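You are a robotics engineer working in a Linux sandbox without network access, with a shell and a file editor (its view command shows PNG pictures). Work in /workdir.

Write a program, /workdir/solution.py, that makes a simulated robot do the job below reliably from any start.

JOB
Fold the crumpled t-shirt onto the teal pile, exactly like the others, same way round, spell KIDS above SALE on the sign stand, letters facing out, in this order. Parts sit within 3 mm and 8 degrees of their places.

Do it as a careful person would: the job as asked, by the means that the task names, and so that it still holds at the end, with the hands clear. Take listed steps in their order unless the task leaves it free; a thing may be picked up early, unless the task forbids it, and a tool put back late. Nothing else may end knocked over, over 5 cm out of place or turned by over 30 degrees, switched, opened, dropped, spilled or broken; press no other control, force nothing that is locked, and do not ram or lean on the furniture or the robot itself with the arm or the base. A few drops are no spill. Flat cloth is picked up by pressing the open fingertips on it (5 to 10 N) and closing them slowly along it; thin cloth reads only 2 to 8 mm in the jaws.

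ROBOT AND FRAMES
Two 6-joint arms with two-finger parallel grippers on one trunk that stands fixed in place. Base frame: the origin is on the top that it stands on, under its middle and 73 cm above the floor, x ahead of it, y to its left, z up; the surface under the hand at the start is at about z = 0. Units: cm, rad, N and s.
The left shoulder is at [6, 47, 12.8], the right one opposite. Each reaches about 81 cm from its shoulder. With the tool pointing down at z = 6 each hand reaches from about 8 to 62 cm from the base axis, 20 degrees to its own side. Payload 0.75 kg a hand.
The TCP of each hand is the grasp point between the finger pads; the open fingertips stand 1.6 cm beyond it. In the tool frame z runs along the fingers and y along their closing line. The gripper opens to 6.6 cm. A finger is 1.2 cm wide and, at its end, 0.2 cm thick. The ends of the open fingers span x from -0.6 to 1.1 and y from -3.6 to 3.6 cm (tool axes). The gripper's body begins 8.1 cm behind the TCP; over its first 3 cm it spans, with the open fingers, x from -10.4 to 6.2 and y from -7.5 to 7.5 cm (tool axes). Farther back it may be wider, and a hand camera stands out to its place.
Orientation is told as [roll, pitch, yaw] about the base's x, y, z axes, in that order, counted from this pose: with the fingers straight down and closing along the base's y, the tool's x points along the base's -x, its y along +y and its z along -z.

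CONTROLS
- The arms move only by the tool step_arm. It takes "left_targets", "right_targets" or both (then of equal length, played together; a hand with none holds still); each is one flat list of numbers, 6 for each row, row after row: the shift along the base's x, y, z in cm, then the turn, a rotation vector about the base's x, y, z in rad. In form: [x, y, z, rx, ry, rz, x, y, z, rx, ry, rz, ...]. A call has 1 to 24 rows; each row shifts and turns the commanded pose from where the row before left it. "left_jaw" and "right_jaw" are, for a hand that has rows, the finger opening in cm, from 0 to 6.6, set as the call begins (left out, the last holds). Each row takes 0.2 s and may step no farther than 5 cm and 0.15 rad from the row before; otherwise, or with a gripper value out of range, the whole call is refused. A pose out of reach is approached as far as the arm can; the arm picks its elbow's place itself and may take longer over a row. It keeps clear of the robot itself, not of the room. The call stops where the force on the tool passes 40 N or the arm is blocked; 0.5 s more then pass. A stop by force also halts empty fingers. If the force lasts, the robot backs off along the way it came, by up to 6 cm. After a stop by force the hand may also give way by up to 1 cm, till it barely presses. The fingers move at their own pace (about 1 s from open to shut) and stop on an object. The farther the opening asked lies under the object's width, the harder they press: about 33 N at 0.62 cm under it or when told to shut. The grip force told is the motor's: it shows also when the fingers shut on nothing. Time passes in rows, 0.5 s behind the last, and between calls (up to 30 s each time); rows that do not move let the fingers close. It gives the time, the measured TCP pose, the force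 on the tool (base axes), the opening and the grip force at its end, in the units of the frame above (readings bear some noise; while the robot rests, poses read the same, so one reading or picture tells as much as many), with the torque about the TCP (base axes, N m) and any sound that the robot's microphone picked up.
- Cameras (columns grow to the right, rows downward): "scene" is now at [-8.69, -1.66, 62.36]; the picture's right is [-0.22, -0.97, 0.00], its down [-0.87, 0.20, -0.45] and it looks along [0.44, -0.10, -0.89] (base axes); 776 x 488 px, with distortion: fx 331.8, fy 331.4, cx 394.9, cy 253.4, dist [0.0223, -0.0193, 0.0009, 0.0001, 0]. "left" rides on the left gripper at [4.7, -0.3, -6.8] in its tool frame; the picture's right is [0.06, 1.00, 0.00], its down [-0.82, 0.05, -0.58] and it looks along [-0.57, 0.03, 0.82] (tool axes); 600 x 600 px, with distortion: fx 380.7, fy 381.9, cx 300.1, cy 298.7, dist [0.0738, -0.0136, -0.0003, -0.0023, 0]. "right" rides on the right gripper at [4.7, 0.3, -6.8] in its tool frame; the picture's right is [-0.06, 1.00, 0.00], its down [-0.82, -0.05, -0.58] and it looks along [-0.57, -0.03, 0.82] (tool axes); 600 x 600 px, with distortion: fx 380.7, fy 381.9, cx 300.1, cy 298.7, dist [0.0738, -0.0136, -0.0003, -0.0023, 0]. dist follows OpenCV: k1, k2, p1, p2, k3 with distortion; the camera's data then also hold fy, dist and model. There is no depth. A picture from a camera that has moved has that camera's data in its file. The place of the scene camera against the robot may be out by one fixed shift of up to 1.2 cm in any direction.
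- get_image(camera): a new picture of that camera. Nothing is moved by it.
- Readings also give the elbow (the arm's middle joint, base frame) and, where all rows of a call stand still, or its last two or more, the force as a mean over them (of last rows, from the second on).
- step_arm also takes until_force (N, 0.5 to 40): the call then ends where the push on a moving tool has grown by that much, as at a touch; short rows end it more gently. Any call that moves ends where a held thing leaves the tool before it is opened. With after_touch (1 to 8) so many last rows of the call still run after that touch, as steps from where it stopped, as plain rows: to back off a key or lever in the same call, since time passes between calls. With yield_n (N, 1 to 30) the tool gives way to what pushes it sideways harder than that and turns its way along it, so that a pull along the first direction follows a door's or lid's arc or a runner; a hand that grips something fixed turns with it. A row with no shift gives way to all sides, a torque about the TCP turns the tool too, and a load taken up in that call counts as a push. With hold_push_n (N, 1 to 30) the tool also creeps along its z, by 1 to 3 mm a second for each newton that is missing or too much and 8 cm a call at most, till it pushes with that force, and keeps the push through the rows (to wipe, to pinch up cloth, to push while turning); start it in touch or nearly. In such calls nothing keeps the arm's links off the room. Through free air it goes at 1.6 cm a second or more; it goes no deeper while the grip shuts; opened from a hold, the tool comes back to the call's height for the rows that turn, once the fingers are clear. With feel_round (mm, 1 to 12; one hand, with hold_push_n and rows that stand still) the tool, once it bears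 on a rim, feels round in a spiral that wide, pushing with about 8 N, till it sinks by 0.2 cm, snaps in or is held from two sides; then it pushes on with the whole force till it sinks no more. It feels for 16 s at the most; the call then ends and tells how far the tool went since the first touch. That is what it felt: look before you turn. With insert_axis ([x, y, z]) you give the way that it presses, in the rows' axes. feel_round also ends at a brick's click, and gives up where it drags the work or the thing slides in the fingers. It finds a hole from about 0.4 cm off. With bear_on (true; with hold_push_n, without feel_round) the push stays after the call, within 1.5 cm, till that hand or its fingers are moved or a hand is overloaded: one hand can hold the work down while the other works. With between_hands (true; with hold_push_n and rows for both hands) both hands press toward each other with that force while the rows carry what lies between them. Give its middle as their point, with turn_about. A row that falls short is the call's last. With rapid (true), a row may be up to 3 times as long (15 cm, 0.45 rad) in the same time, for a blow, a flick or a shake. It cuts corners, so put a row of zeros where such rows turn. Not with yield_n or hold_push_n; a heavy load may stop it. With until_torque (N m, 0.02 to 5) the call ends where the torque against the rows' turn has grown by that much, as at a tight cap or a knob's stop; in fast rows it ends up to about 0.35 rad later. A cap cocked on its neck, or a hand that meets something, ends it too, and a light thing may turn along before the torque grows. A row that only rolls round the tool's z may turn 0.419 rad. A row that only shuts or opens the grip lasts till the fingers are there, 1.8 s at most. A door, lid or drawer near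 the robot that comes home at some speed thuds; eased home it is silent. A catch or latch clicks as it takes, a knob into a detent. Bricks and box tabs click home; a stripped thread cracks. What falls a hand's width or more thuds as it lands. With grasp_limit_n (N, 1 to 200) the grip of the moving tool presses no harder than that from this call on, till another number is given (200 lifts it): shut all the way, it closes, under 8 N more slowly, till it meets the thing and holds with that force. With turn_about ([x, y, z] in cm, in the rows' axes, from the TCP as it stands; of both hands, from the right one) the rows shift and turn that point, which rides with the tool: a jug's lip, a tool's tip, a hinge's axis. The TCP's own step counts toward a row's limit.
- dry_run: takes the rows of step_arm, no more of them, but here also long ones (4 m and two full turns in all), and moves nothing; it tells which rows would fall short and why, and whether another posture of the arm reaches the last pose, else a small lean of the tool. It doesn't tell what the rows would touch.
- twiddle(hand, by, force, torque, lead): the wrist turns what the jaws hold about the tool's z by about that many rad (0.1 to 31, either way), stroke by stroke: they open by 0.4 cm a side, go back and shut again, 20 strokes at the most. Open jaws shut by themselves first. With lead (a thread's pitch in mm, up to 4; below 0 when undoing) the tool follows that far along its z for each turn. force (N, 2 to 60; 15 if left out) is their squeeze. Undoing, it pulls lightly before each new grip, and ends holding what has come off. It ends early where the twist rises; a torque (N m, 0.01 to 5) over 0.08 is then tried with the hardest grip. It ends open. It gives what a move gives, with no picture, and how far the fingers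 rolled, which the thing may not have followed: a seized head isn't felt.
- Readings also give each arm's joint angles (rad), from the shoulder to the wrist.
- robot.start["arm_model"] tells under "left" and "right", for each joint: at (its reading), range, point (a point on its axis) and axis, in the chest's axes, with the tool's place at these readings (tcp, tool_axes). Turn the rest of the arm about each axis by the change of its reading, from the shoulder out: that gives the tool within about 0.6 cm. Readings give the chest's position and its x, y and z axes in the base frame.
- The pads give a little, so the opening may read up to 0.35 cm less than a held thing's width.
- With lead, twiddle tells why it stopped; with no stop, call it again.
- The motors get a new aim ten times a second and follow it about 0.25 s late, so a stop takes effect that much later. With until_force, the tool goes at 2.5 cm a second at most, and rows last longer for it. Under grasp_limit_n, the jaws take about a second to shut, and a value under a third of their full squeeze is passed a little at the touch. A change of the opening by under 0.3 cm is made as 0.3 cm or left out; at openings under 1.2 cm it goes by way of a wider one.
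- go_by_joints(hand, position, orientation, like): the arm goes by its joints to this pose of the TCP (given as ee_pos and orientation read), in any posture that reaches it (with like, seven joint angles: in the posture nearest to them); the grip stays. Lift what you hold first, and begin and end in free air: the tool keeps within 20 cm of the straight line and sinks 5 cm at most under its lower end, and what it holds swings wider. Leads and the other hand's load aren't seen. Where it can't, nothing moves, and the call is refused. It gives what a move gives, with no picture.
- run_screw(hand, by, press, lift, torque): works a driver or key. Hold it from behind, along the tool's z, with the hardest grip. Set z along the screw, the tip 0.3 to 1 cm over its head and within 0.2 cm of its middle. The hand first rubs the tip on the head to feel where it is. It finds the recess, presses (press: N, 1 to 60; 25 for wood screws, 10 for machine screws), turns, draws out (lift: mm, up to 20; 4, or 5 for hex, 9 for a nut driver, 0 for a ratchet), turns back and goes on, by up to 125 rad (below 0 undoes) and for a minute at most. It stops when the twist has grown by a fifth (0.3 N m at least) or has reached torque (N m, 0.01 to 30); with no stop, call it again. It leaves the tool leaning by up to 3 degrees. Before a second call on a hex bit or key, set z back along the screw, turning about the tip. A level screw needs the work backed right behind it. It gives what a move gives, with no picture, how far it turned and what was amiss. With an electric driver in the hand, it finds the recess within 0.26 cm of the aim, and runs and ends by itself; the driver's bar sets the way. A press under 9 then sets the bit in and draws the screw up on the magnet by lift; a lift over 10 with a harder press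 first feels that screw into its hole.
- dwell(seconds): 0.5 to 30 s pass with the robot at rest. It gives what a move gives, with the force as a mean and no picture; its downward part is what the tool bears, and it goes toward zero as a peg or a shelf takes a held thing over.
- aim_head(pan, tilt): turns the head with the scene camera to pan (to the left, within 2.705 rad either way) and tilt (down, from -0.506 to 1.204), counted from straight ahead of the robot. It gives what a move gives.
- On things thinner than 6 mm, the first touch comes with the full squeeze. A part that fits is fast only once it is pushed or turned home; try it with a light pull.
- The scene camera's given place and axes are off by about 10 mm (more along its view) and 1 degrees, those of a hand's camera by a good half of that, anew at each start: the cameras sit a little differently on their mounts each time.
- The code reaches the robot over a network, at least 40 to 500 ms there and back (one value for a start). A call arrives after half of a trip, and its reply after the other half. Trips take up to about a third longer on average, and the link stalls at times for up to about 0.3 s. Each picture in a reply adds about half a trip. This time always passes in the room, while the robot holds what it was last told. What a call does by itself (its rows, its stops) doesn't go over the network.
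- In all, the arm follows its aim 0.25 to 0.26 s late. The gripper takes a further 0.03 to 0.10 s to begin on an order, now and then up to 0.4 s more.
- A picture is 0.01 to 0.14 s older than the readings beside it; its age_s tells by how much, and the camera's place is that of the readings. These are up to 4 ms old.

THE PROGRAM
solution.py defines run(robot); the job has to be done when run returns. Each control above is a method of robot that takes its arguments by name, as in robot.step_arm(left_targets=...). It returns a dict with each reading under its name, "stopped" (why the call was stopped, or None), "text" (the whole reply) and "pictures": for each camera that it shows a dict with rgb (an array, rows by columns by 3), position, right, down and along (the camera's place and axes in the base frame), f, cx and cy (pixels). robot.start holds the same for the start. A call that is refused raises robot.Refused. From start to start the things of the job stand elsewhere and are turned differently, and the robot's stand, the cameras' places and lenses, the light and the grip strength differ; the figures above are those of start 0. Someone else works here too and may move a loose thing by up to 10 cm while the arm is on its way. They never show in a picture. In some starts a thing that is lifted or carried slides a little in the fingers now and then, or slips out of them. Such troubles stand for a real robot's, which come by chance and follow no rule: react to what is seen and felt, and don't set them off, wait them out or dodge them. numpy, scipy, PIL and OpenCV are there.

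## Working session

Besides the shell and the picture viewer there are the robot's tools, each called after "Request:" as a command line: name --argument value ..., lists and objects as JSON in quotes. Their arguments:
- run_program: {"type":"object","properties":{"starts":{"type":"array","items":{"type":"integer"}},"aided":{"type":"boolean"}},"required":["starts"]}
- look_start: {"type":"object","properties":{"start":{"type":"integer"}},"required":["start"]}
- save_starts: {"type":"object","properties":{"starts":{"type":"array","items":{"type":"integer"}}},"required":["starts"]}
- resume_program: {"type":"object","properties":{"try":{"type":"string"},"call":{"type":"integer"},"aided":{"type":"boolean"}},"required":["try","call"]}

Start 0 reads:
t: 0.0
left_ee_pos: [34.16, 8.61, 23.33]
left_orientation: [0.014, 0.01, -0.007]
left_wrist_force: [1.0, -0.1, -0.2]
left_ft_torque: [0.01, 0.01, -0.02]
left_width: 6.6
left_finger_force: 0.1
left_joint angles: [0.939, 0.459, 0.0, 0.904, 0.0, 1.798, 0.93]
left_elbow: [16.99, 32.0, 37.1]
right_ee_pos: [33.11, -25.48, 26.12]
right_orientation: [-0.01, 0.012, 0.003]
right_wrist_force: [-0.5, 0.4, 0.7]
right_ft_torque: [0.05, 0.01, 0.0]
right_width: 6.6
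right_finger_force: 0.1
right_joint angles: [0.672, -0.03, 0.0, 1.496, 0.0, 1.691, 0.668]
right_elbow: [9.99, -43.81, 43.01]
chest position: [0.01, 0.0, 12.81]
chest axes: [[1.0, 0.0, 0.0], [0.0, 1.0, 0.0], [0.0, 0.0, 1.0]]
head pan, tilt: [-0.225, 1.105]
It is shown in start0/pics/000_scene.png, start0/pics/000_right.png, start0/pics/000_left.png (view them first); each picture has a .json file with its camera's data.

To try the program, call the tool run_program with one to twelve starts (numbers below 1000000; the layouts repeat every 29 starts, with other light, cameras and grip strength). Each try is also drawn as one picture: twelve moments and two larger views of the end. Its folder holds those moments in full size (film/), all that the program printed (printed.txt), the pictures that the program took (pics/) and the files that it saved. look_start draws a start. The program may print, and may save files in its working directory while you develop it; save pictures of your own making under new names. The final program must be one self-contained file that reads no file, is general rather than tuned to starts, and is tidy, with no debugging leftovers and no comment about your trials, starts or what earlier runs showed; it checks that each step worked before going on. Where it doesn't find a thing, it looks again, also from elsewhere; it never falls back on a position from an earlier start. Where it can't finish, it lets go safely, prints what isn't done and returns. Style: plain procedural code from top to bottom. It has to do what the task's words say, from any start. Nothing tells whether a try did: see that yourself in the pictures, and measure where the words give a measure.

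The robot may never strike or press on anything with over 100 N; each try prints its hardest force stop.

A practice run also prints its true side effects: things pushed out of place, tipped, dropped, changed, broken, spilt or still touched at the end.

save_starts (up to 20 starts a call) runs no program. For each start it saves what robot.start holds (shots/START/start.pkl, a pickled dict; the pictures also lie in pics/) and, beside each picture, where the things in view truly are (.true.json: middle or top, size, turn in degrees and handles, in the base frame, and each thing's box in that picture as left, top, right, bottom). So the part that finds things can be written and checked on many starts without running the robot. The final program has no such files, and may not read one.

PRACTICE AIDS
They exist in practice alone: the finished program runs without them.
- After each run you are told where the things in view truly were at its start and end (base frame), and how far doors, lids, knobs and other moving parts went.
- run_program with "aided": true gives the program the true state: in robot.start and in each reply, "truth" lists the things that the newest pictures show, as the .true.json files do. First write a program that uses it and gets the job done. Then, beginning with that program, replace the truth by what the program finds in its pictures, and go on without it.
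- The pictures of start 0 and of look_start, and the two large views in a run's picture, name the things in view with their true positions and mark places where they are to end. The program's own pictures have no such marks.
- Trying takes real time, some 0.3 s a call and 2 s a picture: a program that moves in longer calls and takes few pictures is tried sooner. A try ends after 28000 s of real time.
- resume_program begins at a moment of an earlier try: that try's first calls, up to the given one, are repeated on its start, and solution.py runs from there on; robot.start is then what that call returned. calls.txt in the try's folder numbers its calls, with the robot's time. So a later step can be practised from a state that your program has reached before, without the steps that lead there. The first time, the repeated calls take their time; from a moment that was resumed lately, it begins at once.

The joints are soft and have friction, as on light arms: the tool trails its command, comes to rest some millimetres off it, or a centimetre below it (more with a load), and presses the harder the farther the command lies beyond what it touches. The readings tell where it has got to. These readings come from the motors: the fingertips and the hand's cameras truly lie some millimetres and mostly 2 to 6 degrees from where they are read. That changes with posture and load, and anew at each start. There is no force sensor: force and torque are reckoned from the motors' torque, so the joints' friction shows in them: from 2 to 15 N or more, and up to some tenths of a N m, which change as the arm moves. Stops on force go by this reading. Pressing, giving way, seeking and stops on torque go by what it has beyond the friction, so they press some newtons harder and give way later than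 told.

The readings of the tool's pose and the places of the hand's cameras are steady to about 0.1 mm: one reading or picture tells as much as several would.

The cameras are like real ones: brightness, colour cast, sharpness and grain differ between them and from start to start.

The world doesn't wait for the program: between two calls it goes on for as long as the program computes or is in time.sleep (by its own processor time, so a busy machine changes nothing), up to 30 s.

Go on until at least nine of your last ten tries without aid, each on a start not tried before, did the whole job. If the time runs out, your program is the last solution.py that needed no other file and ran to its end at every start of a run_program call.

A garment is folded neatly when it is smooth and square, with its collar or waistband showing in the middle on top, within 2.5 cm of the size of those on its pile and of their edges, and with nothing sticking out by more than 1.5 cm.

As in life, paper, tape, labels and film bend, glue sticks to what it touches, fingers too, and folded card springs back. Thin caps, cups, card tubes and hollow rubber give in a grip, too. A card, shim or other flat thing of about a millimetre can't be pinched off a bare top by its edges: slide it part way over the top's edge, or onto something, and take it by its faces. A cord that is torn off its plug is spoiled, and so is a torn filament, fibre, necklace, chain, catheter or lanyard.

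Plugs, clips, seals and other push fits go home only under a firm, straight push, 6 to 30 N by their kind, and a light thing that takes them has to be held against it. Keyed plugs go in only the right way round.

```bash
cd /workdir; ls -laR . | head -50; nproc; free -g; python3 -c "import cv2, scipy, numpy; print(cv2.__version__, scipy.__version__, numpy.__version__)"; pip list 2>/dev/null
```

```text
.:
total 16
drwxr-xr-x  4 agent agent 4096 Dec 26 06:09 .
drwxr-xr-x 22 root  root  4096 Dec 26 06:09 ..
drwxr-xr-x  2 agent agent 4096 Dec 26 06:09 pics
drwxr-xr-x  3 agent agent 4096 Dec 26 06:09 start0

./pics:
total 8
drwxr-xr-x 2 agent agent 4096 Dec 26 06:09 .
drwxr-xr-x 4 agent agent 4096 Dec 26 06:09 ..

./start0:
total 12
drwxr-xr-x 3 agent agent 4096 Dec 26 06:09 .
drwxr-xr-x 4 agent agent 4096 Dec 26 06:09 ..
drwxr-xr-x 2 agent agent 4096 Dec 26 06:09 pics

./start0/pics:
total 1256
drwxr-xr-x 2 agent agent   4096 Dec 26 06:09 .
drwxr-xr-x 3 agent agent   4096 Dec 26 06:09 ..
-rw-r--r-- 1 agent agent    272 Jan  1  1970 000_left.json
-rw-r--r-- 1 agent agent 384255 Jan  1  1970 000_left.png
-rw-r--r-- 1 agent agent    277 Jan  1  1970 000_right.json
-rw-r--r-- 1 agent agent 378849 Jan  1  1970 000_right.png
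-rw-r--r-- 1 agent agent    270 Jan  1  1970 000_scene.json
-rw-r--r-- 1 agent agent 498072 Jan  1  1970 000_scene.png
2
               total        used        free      shared  buff/cache   available
Mem:               3           0           3           0           0           3
Swap:              0           0           0
4.12.0 1.16.1 2.3.5
```

View /workdir/start0/pics/000_scene.png

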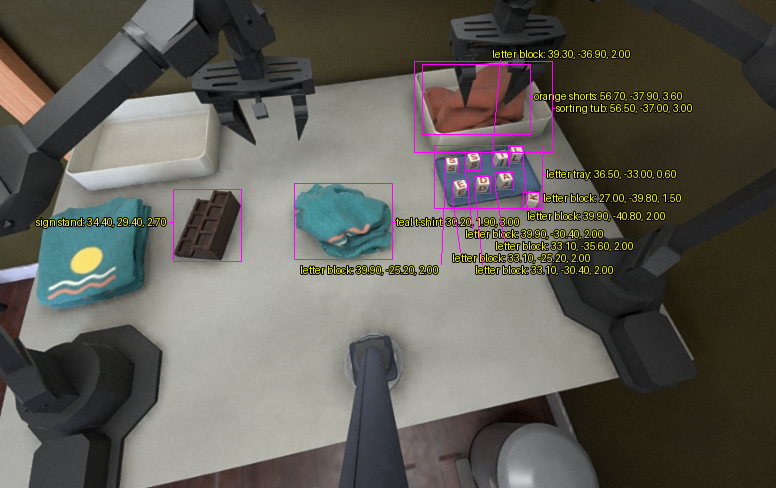

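View /workdir/start0/pics/000_right.png

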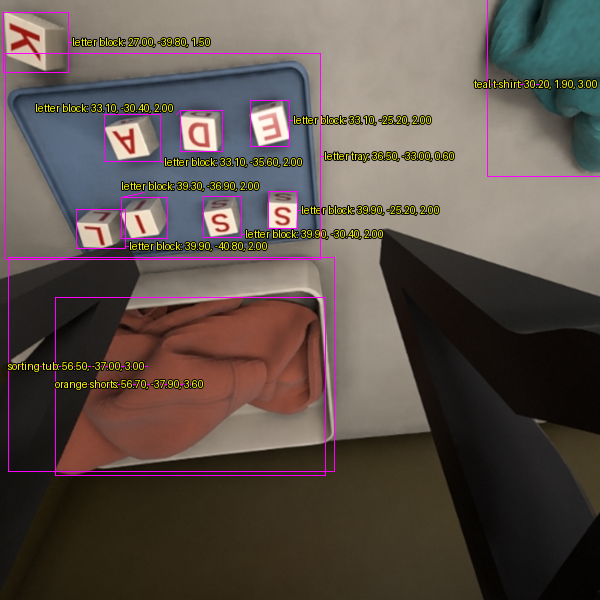

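View /workdir/start0/pics/000_left.png

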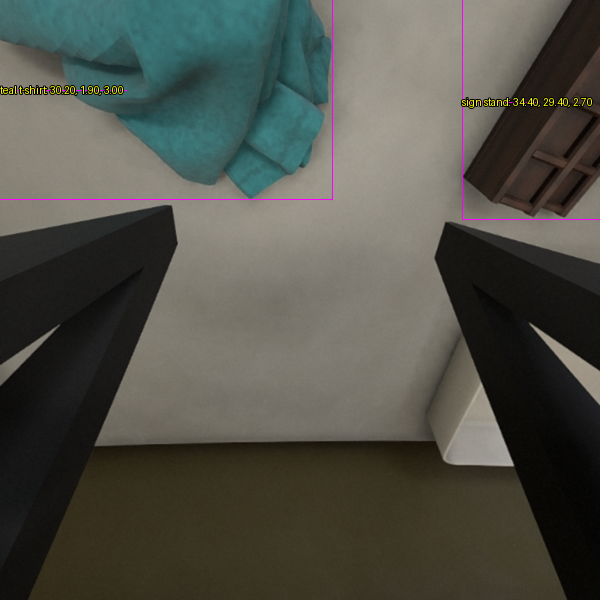

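Request:
save_starts --starts '[0,1,2,3,4,5,6,7,8,9,10,11,12,13,14]'

```text
shots/0: start.pkl, pics/000_scene.true.json, pics/000_right.true.json, pics/000_left.true.json
shots/1: start.pkl, pics/000_scene.true.json, pics/000_right.true.json, pics/000_left.true.json
shots/2: start.pkl, pics/000_scene.true.json, pics/000_right.true.json, pics/000_left.true.json
shots/3: start.pkl, pics/000_scene.true.json, pics/000_right.true.json, pics/000_left.true.json
shots/4: start.pkl, pics/000_scene.true.json, pics/000_right.true.json, pics/000_left.true.json
shots/5: start.pkl, pics/000_scene.true.json, pics/000_right.true.json, pics/000_left.true.json
shots/6: start.pkl, pics/000_scene.true.json, pics/000_right.true.json, pics/000_left.true.json
shots/7: start.pkl, pics/000_scene.true.json, pics/000_right.true.json, pics/000_left.true.json
shots/8: start.pkl, pics/000_scene.true.json, pics/000_right.true.json, pics/000_left.true.json
shots/9: start.pkl, pics/000_scene.true.json, pics/000_right.true.json, pics/000_left.true.json
shots/10: start.pkl, pics/000_scene.true.json, pics/000_right.true.json, pics/000_left.true.json
shots/11: start.pkl, pics/000_scene.true.json, pics/000_right.true.json, pics/000_left.true.json
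shots/12: start.pkl, pics/000_scene.true.json, pics/000_right.true.json, pics/000_left.true.json
shots/13: start.pkl, pics/000_scene.true.json, pics/000_right.true.json, pics/000_left.true.json
shots/14: start.pkl, pics/000_scene.true.json, pics/000_right.true.json, pics/000_left.true.json
```

```bash
cd /workdir; cat start0/pics/*.json; ls -R shots | head -40
```

```text
{"position": [29.47, 8.22, 30.21], "right": [-0.0542, 0.9985, 0.012], "down": [0.823, 0.0378, 0.5669], "along": [0.5655, 0.0406, -0.8238], "f": 380.7, "cx": 300.1, "cy": 298.7, "fy": 381.9, "dist": [0.0738, -0.0136, -0.0003, -0.0023, 0], "model": "radial", "age_s": 0.034}{"position": [28.45, -25.08, 33.12], "right": [0.0562, 0.9983, -0.0129], "down": [0.8236, -0.0391, 0.5658], "along": [0.5644, -0.0424, -0.8244], "f": 380.7, "cx": 300.1, "cy": 298.7, "fy": 381.9, "dist": [0.0738, -0.0136, -0.0003, -0.0023, 0], "model": "radial", "age_s": 0.05}{"position": [-8.69, -1.66, 62.36], "right": [-0.2227, -0.9749, 0.0], "down": [-0.871, 0.1989, -0.4492], "along": [0.4379, -0.1, -0.8934], "f": 331.8, "cx": 394.9, "cy": 253.4, "fy": 331.4, "dist": [0.0223, -0.0193, 0.0009, 0.0001, 0], "model": "radial", "age_s": 0.035}shots:
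0
1
10
11
12
13
14
2
3
4
5
6
7
8
9

shots/0:
pics
start.pkl

shots/0/pics:
000_left.json
000_left.png
000_left.true.json
000_right.json
000_right.png
000_right.true.json
000_scene.json
000_scene.png
000_scene.true.json

shots/1:
pics
start.pkl

shots/1/pics:
000_left.json
000_left.png
000_left.true.json
```

Request:
save_starts --starts '[15,16,17,18,19,20,21,22,23,24,25,26,27,28]'

```text
shots/15: start.pkl, pics/000_scene.true.json, pics/000_right.true.json, pics/000_left.true.json
shots/16: start.pkl, pics/000_scene.true.json, pics/000_right.true.json, pics/000_left.true.json
shots/17: start.pkl, pics/000_scene.true.json, pics/000_right.true.json, pics/000_left.true.json
shots/18: start.pkl, pics/000_scene.true.json, pics/000_right.true.json, pics/000_left.true.json
shots/19: start.pkl, pics/000_scene.true.json, pics/000_right.true.json, pics/000_left.true.json
shots/20: start.pkl, pics/000_scene.true.json, pics/000_right.true.json, pics/000_left.true.json
shots/21: start.pkl, pics/000_scene.true.json, pics/000_right.true.json, pics/000_left.true.json
shots/22: start.pkl, pics/000_scene.true.json, pics/000_right.true.json, pics/000_left.true.json
shots/23: start.pkl, pics/000_scene.true.json, pics/000_right.true.json, pics/000_left.true.json
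shots/24: start.pkl, pics/000_scene.true.json, pics/000_right.true.json, pics/000_left.true.json
shots/25: start.pkl, pics/000_scene.true.json, pics/000_right.true.json, pics/000_left.true.json
shots/26: start.pkl, pics/000_scene.true.json, pics/000_right.true.json, pics/000_left.true.json
shots/27: start.pkl, pics/000_scene.true.json, pics/000_right.true.json, pics/000_left.true.json
shots/28: start.pkl, pics/000_scene.true.json, pics/000_right.true.json, pics/000_left.true.json
```

```bash
cd /workdir; cat shots/0/pics/000_scene.true.json; echo; python3 -c "
import pickle, numpy as np
d=pickle.load(open('shots/0/start.pkl','rb'))
for k,v in d.items():
    if k=='pictures':
        for c,p in v.items(): print(c,{a:(b if a!='rgb' else b.shape) for a,b in p.items()})
    else: print(k,repr(v))
"
```

```text
{"time_s": 0.0, "things": [{"name": "teal t-shirt", "centre": [30.2, 1.9, 3.0], "corners": [[32.0, 11.5, 0.3], [21.4, 0.5, 0.9], [30.1, -9.0, 1.1], [41.6, 5.9, 0.8]], "top_z": 9.8, "own_corners": [[31.0, -5.2, 0.2], [30.4, 0.3, 0.1], [40.4, 5.5, 0.1], [22.7, -4.1, 0.1]], "lies_open": 0.2, "neck": [32.9, 10.6, 0.4], "box": [294, 183, 392, 259]}, {"name": "sign stand", "centre": [34.4, 29.4, 2.7], "size": [13.6, 9.2, 5.3], "yaw": 163.0, "tilt": 0, "foot_top_z": [0.0, 5.3], "box": [173, 189, 241, 261]}, {"name": "letter block", "centre": [39.9, -30.4, 2.0], "size": [2.4, 2.2, 3.0], "yaw": -87.0, "tilt": 0, "foot_top_z": [0.5, 3.5], "box": [465, 152, 480, 170]}, {"name": "letter block", "centre": [33.1, -35.6, 2.0], "size": [2.4, 2.2, 3.0], "yaw": -87.0, "tilt": 0, "foot_top_z": [0.5, 3.5], "box": [495, 172, 513, 189]}, {"name": "letter block", "centre": [39.9, -40.8, 2.0], "size": [2.4, 2.2, 3.0], "yaw": -99.0, "tilt": 0, "foot_top_z": [0.5, 3.5], "box": [508, 146, 523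, 163]}, {"name": "letter block", "centre": [33.1, -25.2, 2.0], "size": [2.4, 2.2, 3.0], "yaw": -83.0, "tilt": 0, "foot_top_z": [0.5, 3.5], "box": [452, 179, 468, 197]}, {"name": "letter block", "centre": [27.0, -39.8, 1.5], "size": [2.4, 2.2, 3.0], "yaw": -26.0, "tilt": 0, "foot_top_z": [0.0, 3.0], "box": [523, 192, 539, 209]}, {"name": "letter block", "centre": [39.3, -36.9, 2.0], "size": [2.4, 2.2, 3.0], "yaw": -88.0, "tilt": 0, "foot_top_z": [0.5, 3.5], "box": [492, 151, 509, 167]}, {"name": "letter block", "centre": [33.1, -30.4, 2.0], "size": [2.4, 2.2, 3.0], "yaw": -99.0, "tilt": 0, "foot_top_z": [0.5, 3.5], "box": [475, 176, 490, 193]}, {"name": "letter block", "centre": [39.9, -25.2, 2.0], "size": [2.4, 2.2, 3.0], "yaw": -99.0, "tilt": 0, "foot_top_z": [0.5, 3.5], "box": [445, 157, 458, 173]}, {"name": "letter tray", "centre": [36.5, -33.0, 0.6], "size": [22.0, 14.0, 1.1], "yaw": -90.0, "tilt": 0, "foot_top_z": [0.0, 1.1], "box": [434, 145, 542, 208]}, {"name": "orange shorts", "centre": [56.7, -37.9, 3.6], "corners": [[65.6, -25.4, 2.1], [49.9, -23.0, 5.0], [51.0, -47.3, 1.9], [66.6, -49.9, 1.4]], "top_z": 9.9, "own_corners": [[61.5, -41.9, 0.5], [59.5, -30.9, 0.5], [61.8, -29.2, 3.0], [65.8, -42.2, 0.9]], "lies_open": 0.19, "neck": [57.5, -29.4, 4.9], "box": [422, 64, 530, 134]}, {"name": "sorting tub", "centre": [56.5, -37.0, 3.0], "size": [29.0, 22.0, 6.0], "yaw": -90.0, "tilt": 0, "foot_top_z": [0.0, 6.0], "box": [414, 61, 552, 152]}]}
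stopped None
text 't: 0.0\nleft_ee_pos: [34.16, 8.61, 23.33]\nleft_orientation: [0.014, 0.01, -0.007]\nleft_wrist_force: [1.0, -0.1, -0.2]\nleft_ft_torque: [0.01, 0.01, -0.02]\nleft_width: 6.6\nleft_finger_force: 0.1\nleft_joint angles: [0.939, 0.459, 0.0, 0.904, 0.0, 1.798, 0.93]\nleft_elbow: [16.99, 32.0, 37.1]\nright_ee_pos: [33.11, -25.48, 26.12]\nright_orientation: [-0.01, 0.012, 0.003]\nright_wrist_force: [-0.5, 0.4, 0.7]\nright_ft_torque: [0.05, 0.01, 0.0]\nright_width: 6.6\nright_finger_force: 0.1\nright_joint angles: [0.672, -0.03, 0.0, 1.496, 0.0, 1.691, 0.668]\nright_elbow: [9.99, -43.81, 43.01]\nchest position: [0.01, 0.0, 12.81]\nchest axes: [[1.0, 0.0, 0.0], [0.0, 1.0, 0.0], [0.0, 0.0, 1.0]]\nhead pan, tilt: [-0.225, 1.105]'
t 0.0
left_ee_pos [34.16, 8.61, 23.33]
left_orientation [0.014, 0.01, -0.007]
left_wrist_force [1.0, -0.1, -0.2]
left_ft_torque [0.01, 0.01, -0.02]
left_width 6.6
left_finger_force 0.1
left_joint angles [0.939, 0.459, 0.0, 0.904, 0.0, 1.798, 0.93]
left_elbow [16.99, 32.0, 37.1]
right_ee_pos [33.11, -25.48, 26.12]
right_orientation [-0.01, 0.012, 0.003]
right_wrist_force [-0.5, 0.4, 0.7]
right_ft_torque [0.05, 0.01, 0.0]
right_width 6.6
right_finger_force 0.1
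right_joint angles [0.672, -0.03, 0.0, 1.496, 0.0, 1.691, 0.668]
right_elbow [9.99, -43.81, 43.01]
chest position [0.01, 0.0, 12.81]
chest axes [[1.0, 0.0, 0.0], [0.0, 1.0, 0.0], [0.0, 0.0, 1.0]]
head pan, tilt [-0.225, 1.105]
scene {'position': array([-8.69, -1.66, 62.36]), 'right': array([-0.2227, -0.9749,  0.    ]), 'down': array([-0.871 ,  0.1989, -0.4492]), 'along': array([ 0.4379, -0.1   , -0.8934]), 'f': 331.8, 'cx': 394.9, 'cy': 253.4, 'fy': 331.4, 'dist': array([ 0.0223, -0.0193,  0.0009,  0.0001,  0.    ]), 'model': 'radial', 'age_s': 0.035, 'rgb': (488, 776, 3)}
right {'position': array([ 28.45, -25.08,  33.12]), 'right': array([ 0.0562,  0.9983, -0.0129]), 'down': array([ 0.8236, -0.0391,  0.5658]), 'along': array([ 0.5644, -0.0424, -0.8244]), 'f': 380.7, 'cx': 300.1, 'cy': 298.7, 'fy': 381.9, 'dist': array([ 0.0738, -0.0136, -0.0003, -0.0023,  0.    ]), 'model': 'radial', 'age_s': 0.05, 'rgb': (600, 600, 3)}
left {'position': array([29.47,  8.22, 30.21]), 'right': array([-0.0542,  0.9985,  0.012 ]), 'down': array([0.823 , 0.0378, 0.5669]), 'along': array([ 0.5655,  0.0406, -0.8238]), 'f': 380.7, 'cx': 300.1, 'cy': 298.7, 'fy': 381.9, 'dist': array([ 0.0738, -0.0136, -0.0003, -0.0023,  0.    ]), 'model': 'radial', 'age_s': 0.034, 'rgb': (600, 600, 3)}
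arm_model {'left': {'at': [0.93811, 0.4585, 0.0, 0.90338, 0.0007, 1.79717, 0.93096], 'range': [[-3.05433, 3.05433], [-1.81514, 1.22173], [0.0, 0.0], [0.03491, 3.10669], [-3.05433, 3.05433], [-1.8326, 2.19911], [-3.05433, 3.05433]], 'point': [[6.0, 47.0, -4.8], [6.0, 47.0, 0.0], [6.0, 47.0, 0.0], [17.01, 31.98, 24.27], [28.58, 16.21, 28.42], [34.36, 8.32, 30.49], [34.25, 8.46, 20.02]], 'axis': [[0.0, 0.0, -1.0], [0.8065, 0.5913, 0.0], [0.0, 0.0, 0.0], [0.8065, 0.5913, 0.0], [-0.5784, 0.7889, -0.2074], [0.8066, 0.5912, -0.0006], [0.0108, -0.0136, 0.9999]], 'slides': [False, False, False, False, False, False, False], 'tcp': [34.15, 8.59, 10.52], 'tool_axes': [[-0.9999, 0.0065, 0.0101], [0.0066, 0.9999, 0.0135], [-0.01, 0.0136, -0.9999]]}, 'right': {'at': [0.67125, -0.0288, 0.0, 1.49522, -0.00035, 1.69122, 0.66759], 'range': [[-3.05433, 3.05433], [-1.81514, 1.22173], [0.0, 0.0], [0.03491, 3.10669], [-3.05433, 3.05433], [-1.8326, 2.19911], [-3.05433, 3.05433]], 'point': [[6.0, -47.0, -4.8], [6.0, -47.0, 0.0], [6.0, -47.0, 0.0], [9.98, -43.84, 30.16], [25.56, -31.46, 32.25], [33.35, -25.28, 33.29], [33.22, -25.38, 22.81]], 'axis': [[0.0, 0.0, 1.0], [-0.622, 0.783, 0.0], [0.0, 0.0, 0.0], [-0.622, 0.783, 0.0], [0.7788, 0.6186, 0.1041], [-0.622, 0.783, -0.0004], [-0.0123, -0.0103, -0.9999]], 'slides': [False, False, False, False, False, False, False], 'tcp': [33.11, -25.48, 13.31], 'tool_axes': [[-0.9999, -0.0027, 0.0116], [-0.0029, 0.9999, -0.0102], [-0.0115, -0.0103, -0.9999]]}}
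```

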